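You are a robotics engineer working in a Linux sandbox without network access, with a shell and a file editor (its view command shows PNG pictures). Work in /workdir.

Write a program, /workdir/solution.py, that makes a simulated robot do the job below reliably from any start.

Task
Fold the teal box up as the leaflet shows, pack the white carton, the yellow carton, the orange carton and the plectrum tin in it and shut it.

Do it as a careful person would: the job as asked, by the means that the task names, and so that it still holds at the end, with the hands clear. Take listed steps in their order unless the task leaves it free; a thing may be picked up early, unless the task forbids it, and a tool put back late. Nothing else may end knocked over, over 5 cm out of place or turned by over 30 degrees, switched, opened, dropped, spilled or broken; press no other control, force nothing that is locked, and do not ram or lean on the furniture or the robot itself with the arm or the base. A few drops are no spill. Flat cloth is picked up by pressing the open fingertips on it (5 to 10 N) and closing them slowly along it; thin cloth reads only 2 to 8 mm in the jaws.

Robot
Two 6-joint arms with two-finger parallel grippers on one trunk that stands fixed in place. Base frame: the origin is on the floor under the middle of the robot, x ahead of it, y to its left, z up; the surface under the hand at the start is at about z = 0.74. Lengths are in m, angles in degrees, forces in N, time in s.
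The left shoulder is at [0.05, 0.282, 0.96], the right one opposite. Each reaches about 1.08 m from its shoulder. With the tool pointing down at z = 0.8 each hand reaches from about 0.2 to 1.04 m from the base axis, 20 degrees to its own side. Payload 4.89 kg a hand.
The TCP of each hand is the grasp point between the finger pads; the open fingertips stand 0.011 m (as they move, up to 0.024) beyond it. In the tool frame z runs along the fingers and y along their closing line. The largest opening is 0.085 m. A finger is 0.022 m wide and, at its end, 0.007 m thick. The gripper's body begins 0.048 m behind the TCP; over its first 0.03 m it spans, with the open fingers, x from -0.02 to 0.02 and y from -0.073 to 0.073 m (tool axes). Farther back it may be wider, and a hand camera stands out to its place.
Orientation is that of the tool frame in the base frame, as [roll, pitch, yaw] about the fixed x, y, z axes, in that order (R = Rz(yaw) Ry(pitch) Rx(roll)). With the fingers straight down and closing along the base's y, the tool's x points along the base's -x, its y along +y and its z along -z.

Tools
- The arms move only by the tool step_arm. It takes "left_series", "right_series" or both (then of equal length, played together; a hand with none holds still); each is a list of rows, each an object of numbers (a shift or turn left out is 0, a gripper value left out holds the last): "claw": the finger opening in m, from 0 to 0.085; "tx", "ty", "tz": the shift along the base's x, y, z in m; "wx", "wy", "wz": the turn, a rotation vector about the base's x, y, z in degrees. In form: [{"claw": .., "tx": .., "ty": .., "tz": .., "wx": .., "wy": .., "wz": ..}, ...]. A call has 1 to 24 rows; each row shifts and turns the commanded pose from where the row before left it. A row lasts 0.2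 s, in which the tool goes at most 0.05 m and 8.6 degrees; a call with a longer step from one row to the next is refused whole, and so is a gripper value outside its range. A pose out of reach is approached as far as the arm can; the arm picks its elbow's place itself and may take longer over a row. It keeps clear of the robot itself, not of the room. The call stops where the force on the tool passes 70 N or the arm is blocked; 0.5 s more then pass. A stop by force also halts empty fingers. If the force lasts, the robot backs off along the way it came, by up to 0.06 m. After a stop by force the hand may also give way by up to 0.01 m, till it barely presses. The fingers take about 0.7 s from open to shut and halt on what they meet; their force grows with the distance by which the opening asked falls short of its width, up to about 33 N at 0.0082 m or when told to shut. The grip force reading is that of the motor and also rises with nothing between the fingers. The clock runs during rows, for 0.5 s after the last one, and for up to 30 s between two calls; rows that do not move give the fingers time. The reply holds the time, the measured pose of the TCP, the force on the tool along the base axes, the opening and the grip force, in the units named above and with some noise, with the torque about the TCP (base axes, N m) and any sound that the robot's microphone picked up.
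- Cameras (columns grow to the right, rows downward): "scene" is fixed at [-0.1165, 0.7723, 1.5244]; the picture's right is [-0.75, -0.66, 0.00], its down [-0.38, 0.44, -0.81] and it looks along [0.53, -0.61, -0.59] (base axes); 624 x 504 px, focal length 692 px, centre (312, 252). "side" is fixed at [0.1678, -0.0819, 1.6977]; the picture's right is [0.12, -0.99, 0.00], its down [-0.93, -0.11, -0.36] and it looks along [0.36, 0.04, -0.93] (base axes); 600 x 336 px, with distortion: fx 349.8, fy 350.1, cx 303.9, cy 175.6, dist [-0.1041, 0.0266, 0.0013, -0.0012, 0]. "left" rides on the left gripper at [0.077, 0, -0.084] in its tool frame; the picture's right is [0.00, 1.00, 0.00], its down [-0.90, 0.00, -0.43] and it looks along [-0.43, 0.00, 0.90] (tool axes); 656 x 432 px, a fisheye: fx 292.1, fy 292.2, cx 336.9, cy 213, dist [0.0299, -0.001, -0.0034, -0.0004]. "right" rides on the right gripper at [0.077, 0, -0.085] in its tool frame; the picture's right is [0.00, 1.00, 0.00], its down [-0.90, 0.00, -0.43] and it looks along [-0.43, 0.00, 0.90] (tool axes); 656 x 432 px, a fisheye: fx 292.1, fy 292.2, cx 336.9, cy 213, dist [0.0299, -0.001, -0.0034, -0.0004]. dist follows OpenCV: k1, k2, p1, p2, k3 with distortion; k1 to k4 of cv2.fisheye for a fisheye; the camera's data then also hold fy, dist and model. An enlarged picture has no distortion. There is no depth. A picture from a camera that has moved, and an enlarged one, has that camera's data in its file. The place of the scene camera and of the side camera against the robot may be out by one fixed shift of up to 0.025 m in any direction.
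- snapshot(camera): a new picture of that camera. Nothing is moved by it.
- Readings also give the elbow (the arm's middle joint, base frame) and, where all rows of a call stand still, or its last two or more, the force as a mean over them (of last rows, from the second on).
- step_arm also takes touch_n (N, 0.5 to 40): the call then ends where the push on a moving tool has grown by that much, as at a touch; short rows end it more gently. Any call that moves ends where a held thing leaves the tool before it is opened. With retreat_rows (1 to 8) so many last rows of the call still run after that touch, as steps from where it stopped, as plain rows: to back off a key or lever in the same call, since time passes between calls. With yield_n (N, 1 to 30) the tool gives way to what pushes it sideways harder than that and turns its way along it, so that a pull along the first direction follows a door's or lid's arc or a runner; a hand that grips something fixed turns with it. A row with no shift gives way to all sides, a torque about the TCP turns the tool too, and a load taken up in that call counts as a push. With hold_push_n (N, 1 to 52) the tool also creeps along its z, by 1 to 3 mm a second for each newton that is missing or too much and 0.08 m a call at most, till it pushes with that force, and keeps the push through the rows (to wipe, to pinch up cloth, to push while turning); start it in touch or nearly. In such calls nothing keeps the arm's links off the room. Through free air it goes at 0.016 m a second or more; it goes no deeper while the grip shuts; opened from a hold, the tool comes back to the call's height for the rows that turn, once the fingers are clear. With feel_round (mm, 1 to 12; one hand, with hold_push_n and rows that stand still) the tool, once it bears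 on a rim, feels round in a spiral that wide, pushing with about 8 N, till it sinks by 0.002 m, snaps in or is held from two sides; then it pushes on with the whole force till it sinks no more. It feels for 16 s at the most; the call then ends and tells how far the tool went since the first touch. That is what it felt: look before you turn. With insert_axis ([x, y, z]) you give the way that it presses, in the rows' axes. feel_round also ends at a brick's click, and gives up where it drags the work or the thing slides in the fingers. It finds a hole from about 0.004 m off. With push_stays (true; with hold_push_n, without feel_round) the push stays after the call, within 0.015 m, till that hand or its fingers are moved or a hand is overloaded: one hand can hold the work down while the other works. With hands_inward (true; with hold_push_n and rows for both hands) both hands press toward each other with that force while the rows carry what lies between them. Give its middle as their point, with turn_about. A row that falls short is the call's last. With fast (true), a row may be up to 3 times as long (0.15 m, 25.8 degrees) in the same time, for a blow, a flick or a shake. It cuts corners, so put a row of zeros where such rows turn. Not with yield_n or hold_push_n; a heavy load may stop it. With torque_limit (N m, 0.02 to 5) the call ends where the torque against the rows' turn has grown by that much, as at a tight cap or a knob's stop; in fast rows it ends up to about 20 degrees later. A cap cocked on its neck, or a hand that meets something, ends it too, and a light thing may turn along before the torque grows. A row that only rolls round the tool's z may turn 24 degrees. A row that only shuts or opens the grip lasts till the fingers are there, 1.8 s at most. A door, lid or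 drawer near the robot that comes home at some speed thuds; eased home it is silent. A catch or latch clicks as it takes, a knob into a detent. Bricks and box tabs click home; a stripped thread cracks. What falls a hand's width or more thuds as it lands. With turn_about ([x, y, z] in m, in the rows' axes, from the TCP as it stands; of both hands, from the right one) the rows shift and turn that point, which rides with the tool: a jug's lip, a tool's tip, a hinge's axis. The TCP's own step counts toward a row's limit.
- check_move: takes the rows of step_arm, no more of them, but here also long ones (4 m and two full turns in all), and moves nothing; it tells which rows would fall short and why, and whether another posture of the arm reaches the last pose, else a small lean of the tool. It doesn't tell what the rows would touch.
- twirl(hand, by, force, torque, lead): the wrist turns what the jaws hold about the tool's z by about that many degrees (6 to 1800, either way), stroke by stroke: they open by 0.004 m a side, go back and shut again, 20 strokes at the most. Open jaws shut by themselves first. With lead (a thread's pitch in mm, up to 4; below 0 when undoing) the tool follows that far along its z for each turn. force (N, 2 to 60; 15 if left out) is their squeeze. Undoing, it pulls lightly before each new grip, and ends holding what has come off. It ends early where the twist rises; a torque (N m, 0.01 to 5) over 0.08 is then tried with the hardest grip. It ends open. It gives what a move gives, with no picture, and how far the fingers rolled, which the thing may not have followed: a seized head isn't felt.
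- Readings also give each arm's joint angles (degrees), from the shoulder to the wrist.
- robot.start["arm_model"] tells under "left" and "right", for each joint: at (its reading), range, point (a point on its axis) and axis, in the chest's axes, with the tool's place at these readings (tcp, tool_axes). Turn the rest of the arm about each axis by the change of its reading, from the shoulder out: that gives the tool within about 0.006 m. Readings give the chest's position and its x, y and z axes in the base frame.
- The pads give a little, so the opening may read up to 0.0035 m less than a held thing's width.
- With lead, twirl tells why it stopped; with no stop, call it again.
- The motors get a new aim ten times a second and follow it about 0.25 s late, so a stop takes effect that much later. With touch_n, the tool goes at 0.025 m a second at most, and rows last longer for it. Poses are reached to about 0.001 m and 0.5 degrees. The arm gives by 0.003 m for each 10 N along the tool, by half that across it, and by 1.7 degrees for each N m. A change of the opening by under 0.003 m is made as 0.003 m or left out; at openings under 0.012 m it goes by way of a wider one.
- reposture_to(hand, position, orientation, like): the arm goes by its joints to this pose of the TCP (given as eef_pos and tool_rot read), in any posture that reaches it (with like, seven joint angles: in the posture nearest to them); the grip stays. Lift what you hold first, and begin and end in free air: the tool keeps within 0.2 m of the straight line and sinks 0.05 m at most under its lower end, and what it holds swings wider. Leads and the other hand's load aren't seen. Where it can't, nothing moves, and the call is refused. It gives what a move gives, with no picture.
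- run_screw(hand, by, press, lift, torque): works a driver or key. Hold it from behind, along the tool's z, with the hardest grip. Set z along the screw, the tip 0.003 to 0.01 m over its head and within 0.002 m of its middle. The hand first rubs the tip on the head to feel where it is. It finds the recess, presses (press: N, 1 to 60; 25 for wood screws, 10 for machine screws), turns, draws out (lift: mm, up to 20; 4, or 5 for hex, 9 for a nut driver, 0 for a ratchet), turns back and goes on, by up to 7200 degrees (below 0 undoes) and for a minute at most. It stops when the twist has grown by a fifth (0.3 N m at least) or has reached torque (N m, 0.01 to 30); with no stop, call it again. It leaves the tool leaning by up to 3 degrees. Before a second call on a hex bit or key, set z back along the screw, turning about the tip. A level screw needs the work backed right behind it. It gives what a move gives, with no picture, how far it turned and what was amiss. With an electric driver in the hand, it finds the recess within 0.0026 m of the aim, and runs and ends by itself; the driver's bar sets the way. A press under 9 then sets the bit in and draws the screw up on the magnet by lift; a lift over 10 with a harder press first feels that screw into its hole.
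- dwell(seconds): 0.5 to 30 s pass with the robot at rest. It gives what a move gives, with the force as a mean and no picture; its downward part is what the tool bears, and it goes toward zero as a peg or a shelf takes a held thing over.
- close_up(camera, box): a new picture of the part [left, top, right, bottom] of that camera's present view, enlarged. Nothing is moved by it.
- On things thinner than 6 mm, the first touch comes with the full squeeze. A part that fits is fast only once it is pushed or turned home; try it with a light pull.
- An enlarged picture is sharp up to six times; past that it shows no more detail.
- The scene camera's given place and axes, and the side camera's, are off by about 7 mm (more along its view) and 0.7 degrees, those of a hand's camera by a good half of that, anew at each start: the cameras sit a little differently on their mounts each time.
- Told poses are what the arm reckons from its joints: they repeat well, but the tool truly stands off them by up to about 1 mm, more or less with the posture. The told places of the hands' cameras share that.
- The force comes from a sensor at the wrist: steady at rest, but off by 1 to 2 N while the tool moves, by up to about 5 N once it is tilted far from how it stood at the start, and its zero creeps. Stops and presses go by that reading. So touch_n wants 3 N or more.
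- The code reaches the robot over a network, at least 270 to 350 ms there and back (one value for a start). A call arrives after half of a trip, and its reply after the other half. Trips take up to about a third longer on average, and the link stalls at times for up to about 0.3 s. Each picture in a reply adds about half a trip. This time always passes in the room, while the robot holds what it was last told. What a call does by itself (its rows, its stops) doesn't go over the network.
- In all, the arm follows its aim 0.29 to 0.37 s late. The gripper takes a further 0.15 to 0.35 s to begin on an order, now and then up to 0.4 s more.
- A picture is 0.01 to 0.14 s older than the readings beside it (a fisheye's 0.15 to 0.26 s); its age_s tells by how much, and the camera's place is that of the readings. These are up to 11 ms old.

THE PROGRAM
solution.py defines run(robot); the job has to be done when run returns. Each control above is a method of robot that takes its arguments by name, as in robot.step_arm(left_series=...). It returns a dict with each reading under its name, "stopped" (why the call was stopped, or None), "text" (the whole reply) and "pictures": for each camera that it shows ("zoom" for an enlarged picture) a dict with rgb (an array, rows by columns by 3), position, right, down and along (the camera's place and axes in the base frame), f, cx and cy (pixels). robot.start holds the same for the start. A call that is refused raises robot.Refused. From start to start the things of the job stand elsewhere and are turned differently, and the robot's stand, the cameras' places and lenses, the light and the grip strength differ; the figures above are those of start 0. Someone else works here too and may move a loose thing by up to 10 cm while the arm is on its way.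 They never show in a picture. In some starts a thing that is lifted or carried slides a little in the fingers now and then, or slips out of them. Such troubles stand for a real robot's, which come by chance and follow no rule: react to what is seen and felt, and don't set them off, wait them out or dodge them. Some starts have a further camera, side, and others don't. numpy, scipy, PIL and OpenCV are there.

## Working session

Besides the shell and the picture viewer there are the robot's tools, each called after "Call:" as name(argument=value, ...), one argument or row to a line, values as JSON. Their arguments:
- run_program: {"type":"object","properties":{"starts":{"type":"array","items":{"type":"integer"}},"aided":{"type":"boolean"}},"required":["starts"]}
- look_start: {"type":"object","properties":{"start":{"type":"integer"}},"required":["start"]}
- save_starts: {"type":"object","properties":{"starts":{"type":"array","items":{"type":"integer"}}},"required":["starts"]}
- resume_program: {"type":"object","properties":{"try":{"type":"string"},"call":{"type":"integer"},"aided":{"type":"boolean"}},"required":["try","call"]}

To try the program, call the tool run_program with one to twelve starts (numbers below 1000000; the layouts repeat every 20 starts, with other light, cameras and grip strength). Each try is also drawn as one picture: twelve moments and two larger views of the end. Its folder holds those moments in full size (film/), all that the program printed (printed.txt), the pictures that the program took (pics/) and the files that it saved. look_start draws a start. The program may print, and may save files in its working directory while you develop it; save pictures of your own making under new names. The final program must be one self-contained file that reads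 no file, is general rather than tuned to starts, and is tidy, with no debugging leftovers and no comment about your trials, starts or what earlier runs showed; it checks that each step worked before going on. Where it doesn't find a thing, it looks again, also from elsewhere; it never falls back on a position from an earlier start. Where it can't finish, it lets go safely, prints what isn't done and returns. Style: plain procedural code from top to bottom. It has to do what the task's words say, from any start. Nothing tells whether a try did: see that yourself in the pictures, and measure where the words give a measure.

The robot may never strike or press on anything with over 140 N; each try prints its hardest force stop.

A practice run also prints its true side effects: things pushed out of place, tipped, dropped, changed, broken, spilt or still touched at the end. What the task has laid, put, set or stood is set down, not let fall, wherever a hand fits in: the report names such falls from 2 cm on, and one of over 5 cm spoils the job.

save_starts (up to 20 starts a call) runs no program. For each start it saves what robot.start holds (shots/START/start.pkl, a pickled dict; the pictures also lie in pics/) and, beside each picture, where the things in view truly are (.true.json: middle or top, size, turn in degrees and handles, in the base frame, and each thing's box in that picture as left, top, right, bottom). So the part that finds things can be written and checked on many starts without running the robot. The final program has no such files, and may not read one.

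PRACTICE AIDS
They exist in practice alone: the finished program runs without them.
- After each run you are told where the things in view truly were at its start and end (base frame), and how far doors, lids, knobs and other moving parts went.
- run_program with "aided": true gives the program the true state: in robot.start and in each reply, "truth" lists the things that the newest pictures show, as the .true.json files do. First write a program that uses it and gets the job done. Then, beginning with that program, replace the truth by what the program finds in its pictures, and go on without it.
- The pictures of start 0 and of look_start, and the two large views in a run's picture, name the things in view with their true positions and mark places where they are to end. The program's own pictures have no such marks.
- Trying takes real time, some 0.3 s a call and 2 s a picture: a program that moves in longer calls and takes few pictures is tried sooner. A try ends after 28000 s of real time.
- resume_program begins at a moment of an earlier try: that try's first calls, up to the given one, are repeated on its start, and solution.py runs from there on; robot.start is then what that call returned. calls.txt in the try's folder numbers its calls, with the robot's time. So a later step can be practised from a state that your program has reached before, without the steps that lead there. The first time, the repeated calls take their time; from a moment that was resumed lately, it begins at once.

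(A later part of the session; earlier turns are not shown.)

```bash
cd /workdir && python3 dev/mk.py final && wc solution.py && python3 -m pyflakes solution.py; ls dev dev/old; sed -n 1,330p solution.py
```

```text
 1212  7388 54798 solution.py
dev:
core.py
dbg.py
dry.py
e1.py
e2.py
e3.py
e4.py
fold.py
job.py
last.sh
lay.py
lg.sh
lib0.py
mk.py
mk.sh
mont.py
old
see.py
sm.py
t1.py
t2.py
t3.py
t4.py
t5.py
t6.py
t7.py
t8.py
things.py
track.py
util.py
vw.py

dev/old:
core.py
dbg.py
dry.py
e1.py
e2.py
e3.py
final_v1.py
fold.py
fold2.py
fold_a.py
fold_b.py
job_a.py
lay.py
lib0.py
mont.py
see.py
see_a.py
t1.py
t2.py
t3.py
t4.py
t5.py
things.py
things_a.py
track_a.py
util.py
"""Folds the teal box, packs the three cartons and the plectrum tin in it and shuts it.

Lengths are in mm and angles in degrees. The box frame has its origin on the table under the middle of the
box's floor, y toward the lid and x to the right. A waypoint is (place of the TCP, rotation, opening).
"""
import re

import cv2
import numpy as np
from scipy.spatial.transform import Rotation as Rot

HANDS = ("left", "right")
UP = np.array([0.0, 0.0, 1.0])
S = {}


class Snag(Exception):
    """A move or a look went wrong; the step can be tried again."""


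class GiveUp(Exception):
    """A step keeps failing."""


# ---------------------------------------------------------------- frames and moves

def cosd(a):
    return np.cos(np.radians(a))


def sind(a):
    return np.sin(np.radians(a))


def wrapped(a, period=360):
    return (a + period / 2) % period - period / 2


def heading(a):
    return np.array([cosd(a), sind(a), 0.0])


def turned(a):
    return Rot.from_euler("z", a, degrees=True)


def other(hand):
    return "left" if hand == "right" else "right"


def side_of(hand):
    return 1 if hand == "right" else -1


def outward(hand):
    return 0 if hand == "right" else 180


def world(p):
    box = S["box"]
    return turned(box["yaw"]).apply(p) + [box["x"], box["y"], box["z"]]


def local(p):
    return turned(-S["box"]["yaw"]).apply(p - world([0, 0, 0]))


def measured(hand):
    return 1000 * np.array(S["reply"][hand + "_eef_pos"]), Rot.from_euler("xyz", S["reply"][hand + "_tool_rot"], degrees=True)


def force(hand):
    return np.array(S["reply"].get(hand + "_mean force", S["reply"][hand + "_ft_force"]), float)


def gap(hand):
    return 1000 * S["reply"][hand + "_opening"]


def finger_length(opening):
    """How far the fingertips stand beyond the TCP."""
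    return np.sqrt(57.15 ** 2 - (opening / 2 - 5.2) ** 2) - 32.9


def fingertips(hand):
    p, R = measured(hand)
    return p + R.apply([0, 0, finger_length(gap(hand))])


def attitude(camera, lean=0.0, toward=0.0, sideways=0.0):
    """Fingers down with the camera at that heading; then the top of the hand is leant over."""
    x = heading(camera)
    upright = Rot.from_matrix(np.column_stack([x, np.cross(-UP, x), -UP]))
    return Rot.from_rotvec(lean * heading(toward + 90), degrees=True) * Rot.from_rotvec([0, sideways, 0], degrees=True) * upright


def spot(p, R, opening=0.0, finger=0):
    """Waypoint with the inner corner of one fingertip (finger = +-1), or the middle of both, at p."""
    return np.array(p, float) - R.apply([0, finger * opening / 2, finger_length(opening)]), R, opening


def tip(p, R, opening=0.0, finger=0):
    """The same, given in the box frame."""
    return spot(world(p), turned(S["box"]["yaw"]) * R, opening, finger)


def shifted(hand, shift):
    p, R, opening = S["aim"][hand]
    return p + np.array(shift, float), R, opening


def above(point, height):
    p, R, opening = point
    return p + UP * max(0.0, S["box"]["z"] + height - (p + R.apply([0, 0, finger_length(opening)]))[2]), R, opening


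def risen(hand, height=75):
    return above(S["aim"][hand], height)


def slowly(step, point):
    return point + (step,)


def wrist_angle(hand, R):
    """Heading of a hand's camera, counted within the range through which the wrist can turn."""
    x, middle = R.apply([1, 0, 0]), 180 + 30 * side_of(hand)
    return middle + wrapped(np.degrees(np.arctan2(x[1], x[0])) - middle)


def rows_of(paths, step, turn):
    """Cuts the hands' paths into equally many poses, no more than step and turn apart."""
    poses = {hand: [S["aim"][hand]] for hand in paths}
    for points in zip(*paths.values()):
        legs, n = [], 1
        for hand, point in zip(paths, points):
            p, R, _ = poses[hand][-1]
            swing = wrist_angle(hand, point[1]) - wrist_angle(hand, R)
            tilt = (turned(-swing) * point[1] * R.inv()).as_rotvec(degrees=True)
            legs.append((hand, p, R, point, swing, tilt))
            n = max(n, np.linalg.norm(point[0] - p) / (point[3:] or [step])[0], np.linalg.norm(tilt + swing * UP) / turn)
        for k in np.linspace(0, 1, 1 + int(np.ceil(n - 1e-6)))[1:]:
            for hand, p, R, point, swing, tilt in legs:
                poses[hand].append((p + k * (point[0] - p), turned(k * swing) * Rot.from_rotvec(k * tilt, degrees=True) * R, point[2]))
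    return poses


def check_load():
    """Raises a Snag if what a hand carried is gone from its fingers, and notes where that was."""
    if S["load"]:
        hand, name = S["load"]
        if "left the tool" in (S["reply"]["stopped"] or "") or gap(hand) < S["aim"][hand][2] + 0.8:
            S["load"], S["things"][name]["at"][:2] = None, fingertips(hand)[:2]
            raise Snag("it slipped out of the fingers")


def move(paths, step=40.0, turn=8.0, still=0, **options):
    """Runs the hands along their waypoints. True if a touch ended the move."""
    poses = {hand: p[1:] + p[-1:] * still for hand, p in rows_of(paths, step, turn).items()}
    done, total = 0, len(poses[next(iter(paths))])
    while done < total:
        series = {hand + "_series": [] for hand in paths}
        for hand in paths:
            for p, R, opening in poses[hand][done:done + 24]:
                p0, R0, opening0 = S["aim"][hand]
                numbers = np.r_[(p - p0) / 1000, (R * R0.inv()).as_rotvec(degrees=True)].tolist()
                claw = {"claw": float(opening) / 1000} if opening != opening0 else {}
                series[hand + "_series"].append(dict(zip(("tx", "ty", "tz", "wx", "wy", "wz"), numbers), **claw))
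                S["aim"][hand] = p, R, opening
        S["reply"] = S["robot"].step_arm(**series, **options)
        S["clicks"] += sum(line.count("click") for line in re.findall(r"heard:.*", S["reply"]["text"]))
        stop = S["reply"]["stopped"] or ("out of reach" if "out of reach" in S["reply"]["text"] else None)
        if not stop:
            done += 24
            continue
        row = re.search(r"row (\d+)", stop)
        done = min(total, done + (int(row.group(1)) if row else 1)) - 1
        for hand in paths:
            S["aim"][hand] = measured(hand) + (poses[hand][done][2],)
            S["holding"].pop(hand, None)
        if "as much as was asked" in stop:
            return True
        if "left the tool" not in stop:
            raise Snag(stop)
        check_load()
        done = 1 + min(range(max(0, done - 6), done + 1), key=lambda i: sum(np.linalg.norm(poses[h][i][0] - S["aim"][h][0]) for h in paths))
    for hand in set(S["holding"]) & set(paths):
        del S["holding"][hand]
        S["aim"][hand] = (measured(hand)[0] + 0.4 * UP,) + S["aim"][hand][1:]
    return False


def go(hand, *points, **options):
    return move({hand: points}, **options)


def set_jaws(hand, opening):
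    go(hand, S["aim"][hand][:2] + (opening,), still=4)


def gently(hand, *points, limit=16, **options):
    if go(hand, *points, touch_n=limit, **options):
        raise Snag("the fingers met more resistance than they should")


# ---------------------------------------------------------------- seeing the box

def both_sides(points):
    return points + [(-x, y) for x, y in points[::-1]]


# Panels of the flat blank: parent, a point on the hinge, the way the panel points from it, outline.
PANELS = {
    "floor": (None, (0, 0), 0, both_sides([(91.5, -59), (91.5, 59)])),
    "front": ("floor", (0, -59), -90, both_sides([(93, -104.2), (93, -59)])),
    "ledge": ("front", (0, -104.2), -90, both_sides([(88.5, -110.9), (88.5, -104.2)])),
    "inner": ("ledge", (0, -110.9), -90, both_sides([(32, -154.5), (35, -157.6), (65, -157.6), (68, -154.5), (86.5, -154.5), (88.5, -110.9)])),
    "back": ("floor", (0, 59), 90, both_sides([(93, 59), (93, 104)])),
    "lid": ("back", (0, 104), 90, both_sides([(87, 104), (87, 212)])),
    "flap": ("lid", (0, 212), 90, both_sides([(82, 212), (71, 249.5)])),
}
for name, s in (("left", -1), ("right", 1)):
    for part, parent, hinge, out, outline in (
            ("side", "floor", (91.5, 0), 90 - 90 * s, [(91.5, -56), (136.7, -56), (136.7, 56), (91.5, 56)]),
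            ("front ear", name + " side", (0, -56), -90, [(94.5, -56), (94.5, -115), (125, -115), (135, -96), (135, -56)]),
            ("back ear", name + " side", (0, 56), 90, [(94.5, 56), (135, 56), (135, 90), (125, 108.5), (94.5, 108.5)]),
            ("wing", "lid", (87, 0), 90 - 90 * s, [(87, 110.5), (95, 113), (105, 119.5), (115, 132.5), (122, 146.5), (124.7, 155), (124.7, 192.3), (87, 206.3)])):
        PANELS[f"{name} {part}"] = (parent, (s * hinge[0], hinge[1]), out, [(s * x, y) for x, y in outline][::s])


def wood_gain(rgb):
    warm = rgb[rgb[..., 0] > 1.15 * rgb[..., 2]]
    return np.array([210, 183, 135]) / np.median(warm[warm[:, 0] >= np.percentile(warm[:, 0], 60)], axis=0)


def look(hand):
    """A picture from a hand, with the camera's brightness and colour cast evened out on the table's wood."""
    view = S["robot"].snapshot(camera=hand)["pictures"][hand]
    if hand not in S["gain"]:
        S["gain"][hand] = wood_gain(view["rgb"])
    gain = S["gain"][hand]
    return {**view, "hand": hand, "rgb": np.float32(np.minimum(view["rgb"] * gain, 255 * gain[0]))}


def eye(view):
    """Corrected place and axes of the camera that took a view."""
    fix = S["fix"][view["hand"]]
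    axes = np.column_stack([view["right"], view["down"], view["along"]])
    return 1000 * np.array(view["position"]) + axes @ fix[:3], axes @ Rot.from_rotvec(fix[3:], degrees=True).as_matrix()


def project(view, points):
    place, axes = eye(view)
    p = (points - place) @ axes
    r = np.hypot(p[..., 0], p[..., 1]) + 1e-9
    a = np.minimum(np.arctan2(r, p[..., 2]), 1.6)
    a = a * np.polyval([*view["dist"][::-1], 1], a * a)
    return p[..., :2] * (a / r)[..., None] * [view["f"], view["fy"]] + [view["cx"], view["cy"]]


def colours(view, pixels):
    pixels = pixels.astype(np.float32)
    return cv2.remap(view["rgb"], pixels[..., 0], pixels[..., 1], cv2.INTER_LINEAR)


def tealness(rgb):
    return (rgb[..., 1] + rgb[..., 2]) / 2 - rgb[..., 0]


def is_lit(rgb):
    return rgb.max(-1) > 55


def is_teal(rgb):
    return tealness(rgb) > 0.16 * rgb.max(-1) + 5


def grid(centre, yaw, half, step, z):
    """Level grid of points round a centre; rows run along the heading yaw."""
    u, v = np.meshgrid(*[np.arange(-round(h / step), round(h / step) + 1) * step for h in half])
    return np.array([*centre[:2], z]) + u[..., None] * heading(yaw) + v[..., None] * heading(yaw + 90)


def panel_frames(pose):
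    """Rotation and shift of each panel. The narrow ledge is taken to be bent as far as the inner wall."""
    frames = {None: (turned(pose["yaw"]).as_matrix(), np.array([pose["x"], pose["y"], pose["z"] + 1.5]))}
    for name, (parent, hinge, out, _) in PANELS.items():
        R, t = frames[parent]
        Q = cv2.Rodrigues(np.radians(pose.get("inner" if name == "ledge" else name, 0)) * heading(out - 90))[0]
        frames[name] = R @ Q, t + R @ (np.eye(3) - Q) @ [*hinge, 0]
    return frames


def rim_of(outline, step=5):
    """Points along an outline, with the outward direction at each."""
    points, normals = [], []
    for a, b in zip(np.array(outline), np.roll(outline, -1, 0)):
        n = int(np.ceil(np.linalg.norm(b - a) / step))
        points += [[*(a + (b - a) * k / n), 0] for k in range(n)]
        normals += [np.array([b[1] - a[1], a[0] - b[0], 0]) / np.linalg.norm(b - a) * (k > 0) for k in range(n)]
    return np.array(points), np.array(normals)


RIMS = {name: rim_of(panel[3]) for name, panel in PANELS.items()}
OWNER = np.array([name for name, (points, _) in RIMS.items() for _ in points])
IS_CUT = np.array([all(cv2.pointPolygonTest(np.float32(panel[3]), p[:2].tolist(), False) < 0 for panel in PANELS.values())
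                   for points, normals in RIMS.values() for p in points + 0.7 * normals])


def rims_seen(view, pose, swell=0.0, thickness=3.0):
    """Rim of each panel's face that looks toward the camera, in the base frame."""
    frames, place, rims = panel_frames(pose), eye(view)[0], []
    for name, (points, normals) in RIMS.items():
        R, t = frames[name]
        rims.append((points + swell * normals) @ R.T + t + thickness / 2 * R[:, 2] * np.sign((place - t) @ R[:, 2]))
    return np.vstack(rims)


def unhidden(view, pose, points):
    """Which of these points have no panel between them and the camera."""
    frames, clear = panel_frames(pose), np.ones(len(points), bool)
    for name, (rim, normals) in RIMS.items():
        R, t = frames[name]
        p, place = (points - t) @ R, (eye(view)[0] - t) @ R
        crossing = p + (place - p) * p[:, 2:] / (p[:, 2:] - place[2])
        clear &= (p[:, 2] * np.sign(place[2]) > -1) | (crossing @ normals.T > (rim * normals).sum(1) + 1).any(1)
    return clear
def match_edges(view, pose, span):
python3.13: No module named pyflakes
```

```bash
cd /workdir && sed -n 330,760p solution.py
```

```text
def match_edges(view, pose, span):
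    """Looks across the rims for the border of the teal or, where teal lies behind, for the brown cut edge of the card.

    Gives the rim points that should show, those that do, and where they are in the picture."""
    rim, swollen = rims_seen(view, pose), rims_seen(view, pose, 1.0)
    pixels, ray = project(view, rim), eye(view)[0] - rim
    mask = np.zeros(view["rgb"].shape[:2], np.float32)
    for name in PANELS:
        cv2.fillPoly(mask, [np.int32(16 * pixels[OWNER == name])], 1, shift=4)
    along = np.roll(pixels, -1, 0) - np.roll(pixels, 1, 0)
    normal = along[:, ::-1] * [1, -1] / (np.linalg.norm(along, axis=1, keepdims=True) + 1e-9)
    normal *= np.sign((normal * (project(view, swollen) - pixels)).sum(1, keepdims=True))
    covered = colours({"rgb": mask}, pixels[:, None] + np.array([-3, 2.5, 4.5])[:, None] * normal[:, None]) > 0.1
    border = covered[:, 0] & ~covered[:, 1:].any(1)
    cut = IS_CUT & covered.all(1) & (((swollen - rim) * ray).sum(1) > 0.35 * np.linalg.norm(ray, axis=1))
    cut[cut] = unhidden(view, pose, rim[cut])
    steps = np.arange(-span - 3, span + 3.1, 0.5)
    line = np.where(cut[:, None], project(view, rims_seen(view, pose, thickness=0)), pixels)[:, None] + steps[:, None] * normal[:, None]
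    rgb = np.mean([colours(view, line + k * along[:, None]) for k in (-0.25, 0, 0.25)], axis=0)
    teal, within, beyond = tealness(rgb), is_teal(rgb), ~is_teal(rgb) & is_lit(rgb)
    fall = (teal[:, :-12] - teal[:, 12:] + 2 * (teal[:, 4:-8] - teal[:, 8:-4])) * within[:, :-12] * beyond[:, 12:]
    dip = (0.6 * np.minimum(teal[:, :-12], teal[:, 12:]) - teal[:, 6:-6] - 3) * within[:, :-12] * within[:, 12:]
    strength = np.where(cut[:, None], dip, fall) * (1 - 0.3 * np.abs(steps[6:-6]) / span)
    best, rows = strength.argmax(1), np.arange(len(line))
    window = teal[rows[:, None], best[:, None] + np.arange(13)]
    inside = np.clip((window - window[:, -1:]) / (window[:, :1] - window[:, -1:] + 1e-6), 0, 1)
    offset = steps[best] + np.where(cut, 3, 0.5 * (inside.sum(1) - 0.5))
    found = (cut | border) & (strength[rows, best] > 0)
    expected = border & (within | beyond)[:, np.abs(steps) < 4].all(1) | cut & within[:, np.abs(steps) == 4].all(1)
    return expected | found, found, normal[found], (pixels + offset[:, None] * normal)[found]


def fit_box(views, pose, doubt, calibrate=False, spans=(12, 8, 5, 3, 3)):
    """Refines the entries of pose that have a doubt. Gives the pose and the share of the edges that agree with it."""
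    keys = list(doubt)
    start = np.array([pose[k] for k in keys] + [0.0] * 12 * calibrate)
    sigma = np.array([doubt[k] for k in keys] + [4, 4, 4, 0.6, 0.6, 0.6] * 2 * calibrate)

    def unpack(x):
        if calibrate:
            S["fix"] = dict(zip(HANDS, x[len(keys):].reshape(2, 6)))
        return {**pose, **dict(zip(keys, x))}

    def misses(x):
        p = unpack(x)
        return np.concatenate([((project(v, rims_seen(v, p)[found]) - place) * normal).sum(1) for v, (_, found, normal, place) in zip(views, matches)])

    x = start.copy()
    for span in spans:
        matches = [match_edges(v, unpack(x), span) for v in views]
        miss = misses(x)
        J = np.column_stack([np.clip((misses(x + 0.1 * e) - miss) / 0.1, -9, 9) for e in np.eye(len(x))])
        step = np.zeros(len(x))
        for _ in range(8):
            w = 0.3 / (1 + ((miss + J @ step) / (span / 4)) ** 2)
            step = -np.linalg.solve(J.T * w @ J + np.diag(sigma ** -2.0), J.T * w @ miss + (x - start) / sigma ** 2)
        x += step
    miss = misses(x)
    return unpack(x), (np.abs(miss) < 1.5).sum() / max(20, sum(m[0].sum() for m in matches))


def best_angle(view, pose, name):
    """Swings a panel through its range and gives the angle at which most edges show and fewest are missing."""
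    angles, scores = np.arange(-50 if "ear" in name or name == "flap" else 0, 121, 2), []
    for angle in angles:
        expected, found, _, places = match_edges(view, {**pose, name: angle}, 2)
        explained = np.zeros(view["rgb"].shape[:2], np.uint8)
        for place in places:
            cv2.circle(explained, np.int32(place).tolist(), 3, 1, -1)
        scores.append(explained.sum() / 25 - (expected & ~found).sum())
    return angles[np.argmax(np.convolve(np.pad(scores, 1, "edge"), [1, 2, 1], "valid"))]


def search_box(views, pose, yaws, half, step=5):
    """Slides the box's outline over the teal that the views show on the table and gives the best pose."""
    z = pose["z"] + 3
    table = grid([pose["x"], pose["y"]], 0, np.add(half, 300), step, z)
    evidence = [2 * np.float32(is_teal(rgb)) - np.float32(is_lit(rgb) | is_teal(rgb)) for rgb in (colours(v, project(v, table)) for v in views)]
    best = -np.inf, pose
    for yaw in yaws:
        score = 0
        for view, seen in zip(views, evidence):
            place, shape = eye(view)[0], np.zeros((600 // step + 1,) * 2, np.float32)
            rim = rims_seen(view, {**pose, "yaw": yaw})
            shadow = place + (rim - place) * (place[2] - z) / np.maximum(place[2] - rim[:, 2:], 10)
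            for name in PANELS:
                cv2.fillPoly(shape, [np.int32(16 * (shadow[OWNER == name, :2] - [pose["x"], pose["y"]] + 300) / step)], 1, shift=4)
            score = score + cv2.matchTemplate(seen, shape, cv2.TM_CCORR)
        row, column = np.unravel_index(score.argmax(), score.shape)
        if score.max() > best[0]:
            x, y, _ = table[row + 300 // step, column + 300 // step]
            best = score.max(), {**pose, "x": x, "y": y, "yaw": yaw}
    return best[1]


# ---------------------------------------------------------------- seeing the cartons, the tin and the table

CARTONS = ("white carton", "yellow carton", "orange carton")
TIN = "plectrum tin"


def peaks(score, least):
    return np.argwhere((score > least) & (score == cv2.dilate(score, np.ones((9, 9)))))


def apart(found):
    kept = []
    for one in sorted(found, key=lambda f: -f["score"]):
        if all(np.linalg.norm(one["at"] - k["at"]) > 27 for k in kept):
            kept.append(one)
    return kept


def carton_top(step):
    """Brightness of a carton's top: a dark bar with six dots, and a line of print beside it."""
    u, v, _ = grid([0, 0], 0, (38, 15), step, 0).transpose(2, 0, 1)
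    bar = np.hypot(np.maximum(abs(u) - 25, 0), np.maximum(abs(v - 6) - 2, 0))
    dots = np.hypot((u % 8.9) - 4.45, v - 6) + 9 * (abs(u) > 27)
    top = 1 - np.clip((5 - bar) / step + 0.5, 0, 1) + np.clip((2.5 - dots) / step + 0.5, 0, 1) - 0.3 * (abs(u) < 31) * (abs(v + 8.7) < 3.5)
    return cv2.GaussianBlur(np.float32(top), (0, 0), 1.2 / step)


def lettering(view, centre, yaw):
    """How much fine print there is on a line through centre."""
    red = colours(view, project(view, grid(centre, yaw, (26, 1), 0.5, centre[2])))[..., 0].mean(0)
    return np.mean(np.abs(2 * red[4:-4] - red[8:] - red[:-8])) / (red.mean() + 20)


def cartons_in(view, centre, half, step=2.0, yaws=range(0, 180, 6), least=0.76):
    """Cartons with their tops level with centre and within half of it, the best first."""
    found = []
    for yaw in yaws:
        points, across = grid(centre, yaw, (half + 40, half + 16), step, centre[2]), heading(yaw + 90)
        rgb = colours(view, project(view, points))
        red = cv2.GaussianBlur(rgb[..., 0], (0, 0), 0.7)
        flat = (red + 5) / (cv2.morphologyEx(red, cv2.MORPH_CLOSE, np.ones((int(18 / step) | 1, 1))) + 5)
        for way in (1, -1):
            top = carton_top(step)[::way].copy()
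            score = cv2.matchTemplate(flat, top, cv2.TM_CCOEFF_NORMED)
            for row, column in peaks(score, least):
                part = np.s_[row:row + top.shape[0], column:column + top.shape[1]]
                colour = np.median(rgb[part][top > 0.93], axis=0)
                if tealness(colour) < 0.25 * colour[0] and colour[0] > 60 and red[part].std() > 0.1 * colour[0]:
                    at = points[row + top.shape[0] // 2, column + top.shape[1] // 2]
                    found.append({"score": score[row, column] + lettering(view, at - 8.7 * way * across, yaw), "at": at, "yaw": yaw, "colour": colour})
    return apart(found)


def tins_in(view, centre, half, step=2.0, least=0.75):
    """The same for the tin, which is red, or white where it glares, but never yellowish like the table."""
    points = grid(centre, 0, (half + 36, half + 36), step, centre[2])
    rgb = colours(view, project(view, points))
    yellow = (rgb[..., 1] - rgb[..., 2]) / (rgb[..., 0] + 1)
    metal = np.clip(1.6 - 9 * yellow, 0, 1) * (rgb[..., 0] > rgb[..., 1] - 8) * (rgb[..., 0] > 45)
    around, place = grid([0, 0], 0, (36, 36), step, 0)[..., :2], eye(view)[0]
    wall = 16 / (place[2] - centre[2] + 16) * (half < 30)
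    discs = [24 * (1 - k * wall) - np.linalg.norm(around - k * wall * (place - centre)[:2], axis=2) for k in (0, 0.5, 1)]
    shape = np.float32(np.clip(np.max(discs, axis=0) / step + 0.5, 0, 1))
    score = cv2.matchTemplate(np.float32(metal), shape, cv2.TM_CCOEFF) / (shape.var() * shape.size)
    n = len(shape) // 2
    return apart([{"score": score[r, c], "at": points[r + n, c + n], "yaw": 0} for r, c in peaks(score, least)])


def steepest_rise(profile, places, allowed):
    rise = profile[6:] - profile[:-6]
    return places[3:-3][np.argmax(np.convolve(rise, [1, 2, 3, 2, 1], "same") * allowed[3:-3])]


def measure_table(views):
    """Finds the table's near edge and the foot of the leaflet, from how warm the colours are."""
    points = grid([600, 0], 0, (450, 700), 4, S["box"]["z"])
    x, y, near = points[0, :, 0], points[:, 0, 1], abs(local(points.reshape(-1, 3)).reshape(points.shape) - [0, 46, 0])
    rgb = np.stack([colours(view, project(view, points)) for view in views])
    usable = is_lit(rgb) & ~is_teal(rgb)
    warm = ((rgb[..., 0] - rgb[..., 2]) / (rgb.max(-1) + 1) * usable).sum(0) / np.maximum(usable.sum(0), 1)
    blank = (near[..., 0] < 143) & (near[..., 1] < 210)
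    wood = np.median(warm[~blank & (near[..., 0] < 220) & (near[..., 1] < 150)])
    warm = np.where(blank, 1, np.minimum(warm / wood, 1))
    edge = steepest_rise(np.median(warm[abs(y) < 400], 0), x, (x > 190) & (x < S["box"]["x"]))
    paper = cv2.morphologyEx(np.uint8(warm < 0.45), cv2.MORPH_OPEN, np.ones((15, 15)))[abs(y) < 300].any(0) & (x > edge + 300)
    return {"edge": edge, "leaflet": x[paper].min() if paper.any() else x[-1]}


def on_table(at):
    return S["table"]["edge"] + 15 < at[0] < S["table"]["leaflet"] - 20 and abs(at[1]) < 500


def find_things(views):
    """Finds the three cartons and the tin. The palest carton is the white one, the reddest the orange one."""
    table = S["table"]
    for more in ([], [(table["edge"] + 170, 0, 320, 220, 0, 10, 0), (table["edge"] + 320, 0, 320, 220, 0, 10, 0)]):
        views = views + look_round(more)
        cartons, tins = [[f for view in views for f in finder(view, np.array([520, -220 * side_of(view["hand"]), S["box"]["z"] + height]), 300)
                          if on_table(f["at"])]
                         for finder, height in ((cartons_in, 20), (tins_in, 16))]
        if len(apart(cartons)) >= 3 and tins:
            break
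    else:
        raise Snag("not all four things are in sight")
    best = apart(cartons)[:3]
    for one in best:
        r, g, b = np.mean([f["colour"] for f in cartons if np.linalg.norm(f["at"] - one["at"]) < 20], axis=0)
        one["pallor"], one["hue"] = b / r, (g - b) / (r - b + 1)
    white, *coloured = sorted(best, key=lambda f: -f["pallor"])
    S["things"] = dict(zip(CARTONS + (TIN,), [white, *sorted(coloured, key=lambda f: -f["hue"]), apart(tins)[0]]))


def closely(view, name, at, yaw):
    if name == TIN:
        return tins_in(view, at, 8, 0.5, 0.6)
    return cartons_in(view, at, 16, 0.5, yaw + np.arange(-6, 6.1, 1.5), 0.7)


def sight_thing(hand, name):
    """Finds a thing again under a hand's camera, and tells how far it is from where it was thought to be."""
    view, thing = look(hand), S["things"][name]
    others = [t["at"] for n, t in S["things"].items() if n != name]
    found = (tins_in if name == TIN else cartons_in)(view, thing["at"], 140)
    for rough in sorted(found, key=lambda f: np.linalg.norm(f["at"] - thing["at"])):
        for fine in closely(view, name, rough["at"], rough["yaw"])[:1]:
            if all(np.linalg.norm((fine["at"] - at)[:2]) > 20 for at in others):
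                moved = np.linalg.norm(fine["at"] - thing["at"]) + 0.5 * abs(wrapped(fine["yaw"] - thing["yaw"], 180)) * (name != TIN)
                thing.update(at=fine["at"], yaw=fine["yaw"])
                return moved
    raise Snag(f"the {name} is not in sight")


def hunt(name):
    """Looks for a thing anew: from high above its last known place, then from all over the table."""
    thing, hand, edge = S["things"][name], hand_for(name), S["table"]["edge"]
    others = [t["at"] for n, t in S["things"].items() if n != name]
    stand_aside(other(hand))
    go(hand, risen(hand, 170), spot([thing["at"][0] + 30, thing["at"][1], S["box"]["z"] + 170], attitude(180), 60), still=1)
    for places in (None, [(470, 0, 190, 345, 0, 12, 0)], [(630, 0, 190, 345, 0, 8, 0)], [(edge + 170, 0, 320, 220, 0, 10, 0), (edge + 320, 0, 320, 220, 0, 10, 0)]):
        found = [f for view in (look_round(places) if places else [look(hand)]) for f in (tins_in if name == TIN else cartons_in)(view, thing["at"], 220)
                 if on_table(f["at"]) and all(np.linalg.norm((f["at"] - at)[:2]) > 25 for at in others)]
        if found:
            best = min(found, key=lambda f: np.linalg.norm(f["at"] - thing["at"]))
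            return thing.update(at=best["at"], yaw=best["yaw"])
    raise Snag(f"the {name} is nowhere to be seen")


def sight_held(hand, name):
    across = S["aim"][hand][1].apply([1, 0, 0])
    found = closely(look(hand), name, fingertips(hand) + 12 * UP, np.degrees(np.arctan2(across[1], across[0])))
    if not found:
        raise Snag(f"the {name} is not between the fingers")
    return found[0]


def sight_box(hand):
    """Measures where the box stands and how far its panels are bent; those just worked on may be at any angle."""
    views, box, changed = [look(hand)], S["box"], S["changed"]
    place = {"x": 20, "y": 20, "yaw": 8}
    bent = {name: 8 if name in changed else 2.5 for name in PANELS if name in changed or box.get(name)}
    results = []
    for searching in (False, True):
        pose = search_box(views, box, box["yaw"] + np.arange(-60, 61, 3), (180, 180)) if searching else box
        pose = fit_box(views, pose, place)[0]
        for name in changed + changed[:-1]:
            pose[name] = best_angle(views[0], pose, name)
        results.append(fit_box(views, pose, {**place, **bent}, spans=(6, 4, 3, 3)))
        if results[-1][1] > 0.8:
            break
    pose, agreement = max(results, key=lambda r: r[1])
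    if agreement < 0.6:
        raise Snag("the box does not look as it should")
    box.update({key: pose[key] for key in [*place, *changed]})
    S["changed"] = []
    return agreement


# ---------------------------------------------------------------- holding and shifting the box

def retire(hand, ahead=30):
    """Lifts a hand to its place beside the box, from where its camera overlooks it."""
    s = side_of(hand)
    go(hand, risen(hand), spot(world([0, 0, 0]) + [ahead, -150 * s, 160], attitude(-90 * s, 20, -90 * s), 60), still=1)
    S["aim"][hand] = measured(hand) + (60,)


def stand_aside(hand):
    go(hand, risen(hand), spot(world([0, 0, 0]) + [-20, -270 * side_of(hand), 190], attitude(180), 36), still=1)
    S["aim"][hand] = measured(hand) + (36,)


def press_on(hand, point, against=None, push=30):
    """Sets the fingertips on the box and leaves them pressing. The push leans a little against the coming pull."""
    axis = -UP - [0.15, 0, 0] + (0 if against is None else 0.15 * heading(against + S["box"]["yaw"]))
    near = (point[0] + 12 * UP,) + point[1:]
    go(hand, risen(hand), above(near, 80), near, slowly(5, (point[0] + UP,) + point[1:]))
    go(hand, S["aim"][hand], still=4, hold_push_n=push, push_stays=True, insert_axis=axis.tolist())
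    S["aim"][hand] = shifted(hand, 0.45 * push * axis)


def hold(hand, x, y, against=None, opening=60, camera=None, lean=20, watch=30):
    """Holds the card down with one hand, and sights the box afresh with the other."""
    settle()
    retire(other(hand), watch)
    if S["holding"].get(hand) != (x, y):
        R = attitude(outward(hand) if camera is None else camera, lean, outward(hand))
        press_on(hand, tip([x, y, 3 + 9 * sind(lean)], R, opening), against)
        S["holding"][hand] = x, y
    sight_box(other(hand))
    if np.linalg.norm(local(fingertips(hand)) - [x, y, 5]) > 10:
        raise Snag("the holding fingers are not where they belong")


def slide_path(box, station):
    """Poses (x, y, yaw) that take the box to a station; it turns where it stays clear of the leaflet."""
    turn = wrapped(station[2] - box["yaw"])
    keys = [(box["x"], box["y"], box["yaw"], 0), (*station[:2], box["yaw"] + turn, 0)]
    keys = np.array([(x - 45 * sind(yaw), y + 45 * cosd(yaw), yaw) for x, y, yaw, _ in keys])
    if abs(turn) > 40:
        x = min(keys[1, 0], S["table"]["leaflet"] - 245)
        keys = np.array([keys[0], (x, keys[1, 1], keys[0, 2]), (x, *keys[1, 1:]), keys[1]])
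    middles = np.vstack([np.linspace(a, b, 2 + int(np.abs((b - a) / [10, 10, 3]).max())) for a, b in zip(keys, keys[1:])])
    return [(x + 45 * sind(yaw), y - 45 * cosd(yaw), yaw) for x, y, yaw in middles]


def settle():
    """Takes the box to its station: by its right side once that stands, under two spread fingertips till then."""
    for _ in range(6):
        box, station = S["box"], S["station"]
        if station is None or 10 < box["right side"] < 60:
            return
        turn = wrapped(station[2] - box["yaw"])
        if np.hypot(box["x"] - station[0], box["y"] - station[1]) < 10 and abs(turn) < 4:
            return
        if box["right side"] < 60:
            R, grip, wide, shut, creep = attitude(0 if turn > -60 else 180), np.array([108, 120, -3]), 80, 80, 0.2
        else:
            R, grip, wide, shut, creep = attitude(-90), np.array([91.5 + 35 * cosd(box["right side"]), 0, 28]), 36, 0, 0
        stand_aside("left")
        go("right", risen("right"), above(tip(grip, R, wide), 80), tip(grip + 20 * UP, R, wide), slowly(4, tip(grip, R, wide)))
        go("right", tip(grip, R, shut), still=1)
        path, first = [], box["yaw"]
        for pose in slide_path(box, station):
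            box.update(zip(("x", "y", "yaw"), pose))
            path.append(tip(grip, turned(creep * (box["yaw"] - first)) * R, shut))
        go("right", *path)
        go("right", above(path[-1][:2] + (wide,), 5), step=2, still=2)
        retire("right")
        sight_box("right")
    raise Snag("the box does not slide to its place")


# ---------------------------------------------------------------- folding

def confirm(hand, name, least, watch=30):
    retire(hand, watch)
    sight_box(hand)
    if S["box"][name] < least:
        raise Snag(f"the {name} stands at {S['box'][name]:.0f} degrees only")


def pushed_back(hand, out):
    return force(hand) @ heading(out + S["box"]["yaw"])


def edge_finger(hinge, out, camera):
    """Gives waypoints for the outer finger of half-open jaws: so far out from a hinge, so high."""
    R = attitude(camera, 10, out)
    finger = np.sign(R.apply([0, 1, 0]) @ heading(out))
    return lambda u, z: tip(np.array([*hinge, 0.0]) + u * heading(out) + z * UP, R, 36, finger)


def prise(hand, at, out, length, angle):
    """Catches the free edge of a flat panel with one pad and swings it up; it then stays ajar."""
    go(hand, above(at(length + 7, 0), 75), at(length + 7, 5))
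    if not go(hand, at(length + 7, -4), step=2, touch_n=4):
        raise Snag("no table under the finger")
    z = S["aim"][hand][0][2] - at(length + 7, 0)[0][2] - 0.7
    r = length - 7
    go(hand, at(length + 2, z), at(r, z), step=4)
    for _ in range(3):
        missing = 14 + S["attempt"] - pushed_back(hand, out)
        if missing < 2:
            break
        r -= missing / 2.5
        go(hand, at(r, z))
    go(hand, *[at(r * cosd(a), z + (r + 1.5) * sind(a)) for a in np.linspace(0, angle, 10)[1:]], step=8)
    if pushed_back(hand, out) < 2.5:
        raise Snag("the edge of the card got away")
    go(hand, at(length + 7, (r + 1.5) * sind(angle)), step=10)


def bend(hand, at, length, angle, seconds):
    """Gets under a panel that stands ajar and bends it over; card springs back by about two fifths."""
    r = 0.72 * length
    under = [at(length + 7, 50), at(length + 7, 4), at(length - 1, 4), at(0.82 * length, 0.3 * length), at(0.6 * length, 0.5 * length), at(0.3 * length, 0.58 * length)]
    over = [at(r * cosd(a) + 1.5 * sind(a), 1.5 + r * sind(a) - 1.5 * cosd(a)) for a in np.linspace(90, angle, 5)]
    go(hand, *under[int(local(fingertips(hand))[2] < 50):], *over, step=10, still=5 * seconds)
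    go(hand, at(-0.3 * length, 0.8 * length), at(0.3 * length, 0.9 * length), at(0.8 * length, length + 10), at(0.8 * length, 75), step=20)


def crease(hand, name, hinge, camera, length, angle, seconds=0, ajar=45):
    out = PANELS[name][2]
    at = edge_finger(hinge, out, camera)
    S["changed"] = [name]
    if S["box"][name] * (2 if name == "inner" else 1) < 15:
        prise(hand, at, out, length, ajar)
    bend(hand, at, length, angle, seconds)


def fold_side(hand):
    s, name = side_of(hand), hand + " side"
    hold(other(hand), -40 * s, 0, outward(hand))
    crease(hand, name, (91.5 * s, 0), -90, 45, 176, 3)
    S["box"].update({name: 91, f"{hand} front ear": -41, f"{hand} back ear": -41})
    confirm(hand, name, 80)


def fold_ear(hand, end):
    """Pinches an ear and turns it round into the box. The side is kept leaning out, so the ear clears the creases."""
    s, name, e = side_of(hand), f"{hand} {end} ear", -1 if end == "front" else 1

    def pinch(side, angle, opening, height=22):
        up = np.array([s * cosd(side), 0, sind(side)])
        along = cosd(angle) * np.array([0, e, 0]) + sind(angle) * np.cross(up, [0, s, 0])
        R = Rot.from_matrix(np.column_stack([-along, np.cross(up, along), -up]))
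        return tip([91.5 * s, 56 * e, 1.5] + height * up + 38 * along, R, opening)

    hold(other(hand), -38 * s, 0, opening=0)
    first = max(0, S["box"][name])
    wide = 30 if first > 10 else 76
    S["changed"] = [name]
    go(hand, pinch(84, first, wide, 90), pinch(84, first, wide, 55), slowly(12, pinch(84, first, wide)))
    go(hand, pinch(84, first, 0), still=1)
    if gap(hand) < 1:
        raise Snag("the ear is not between the fingers")
```

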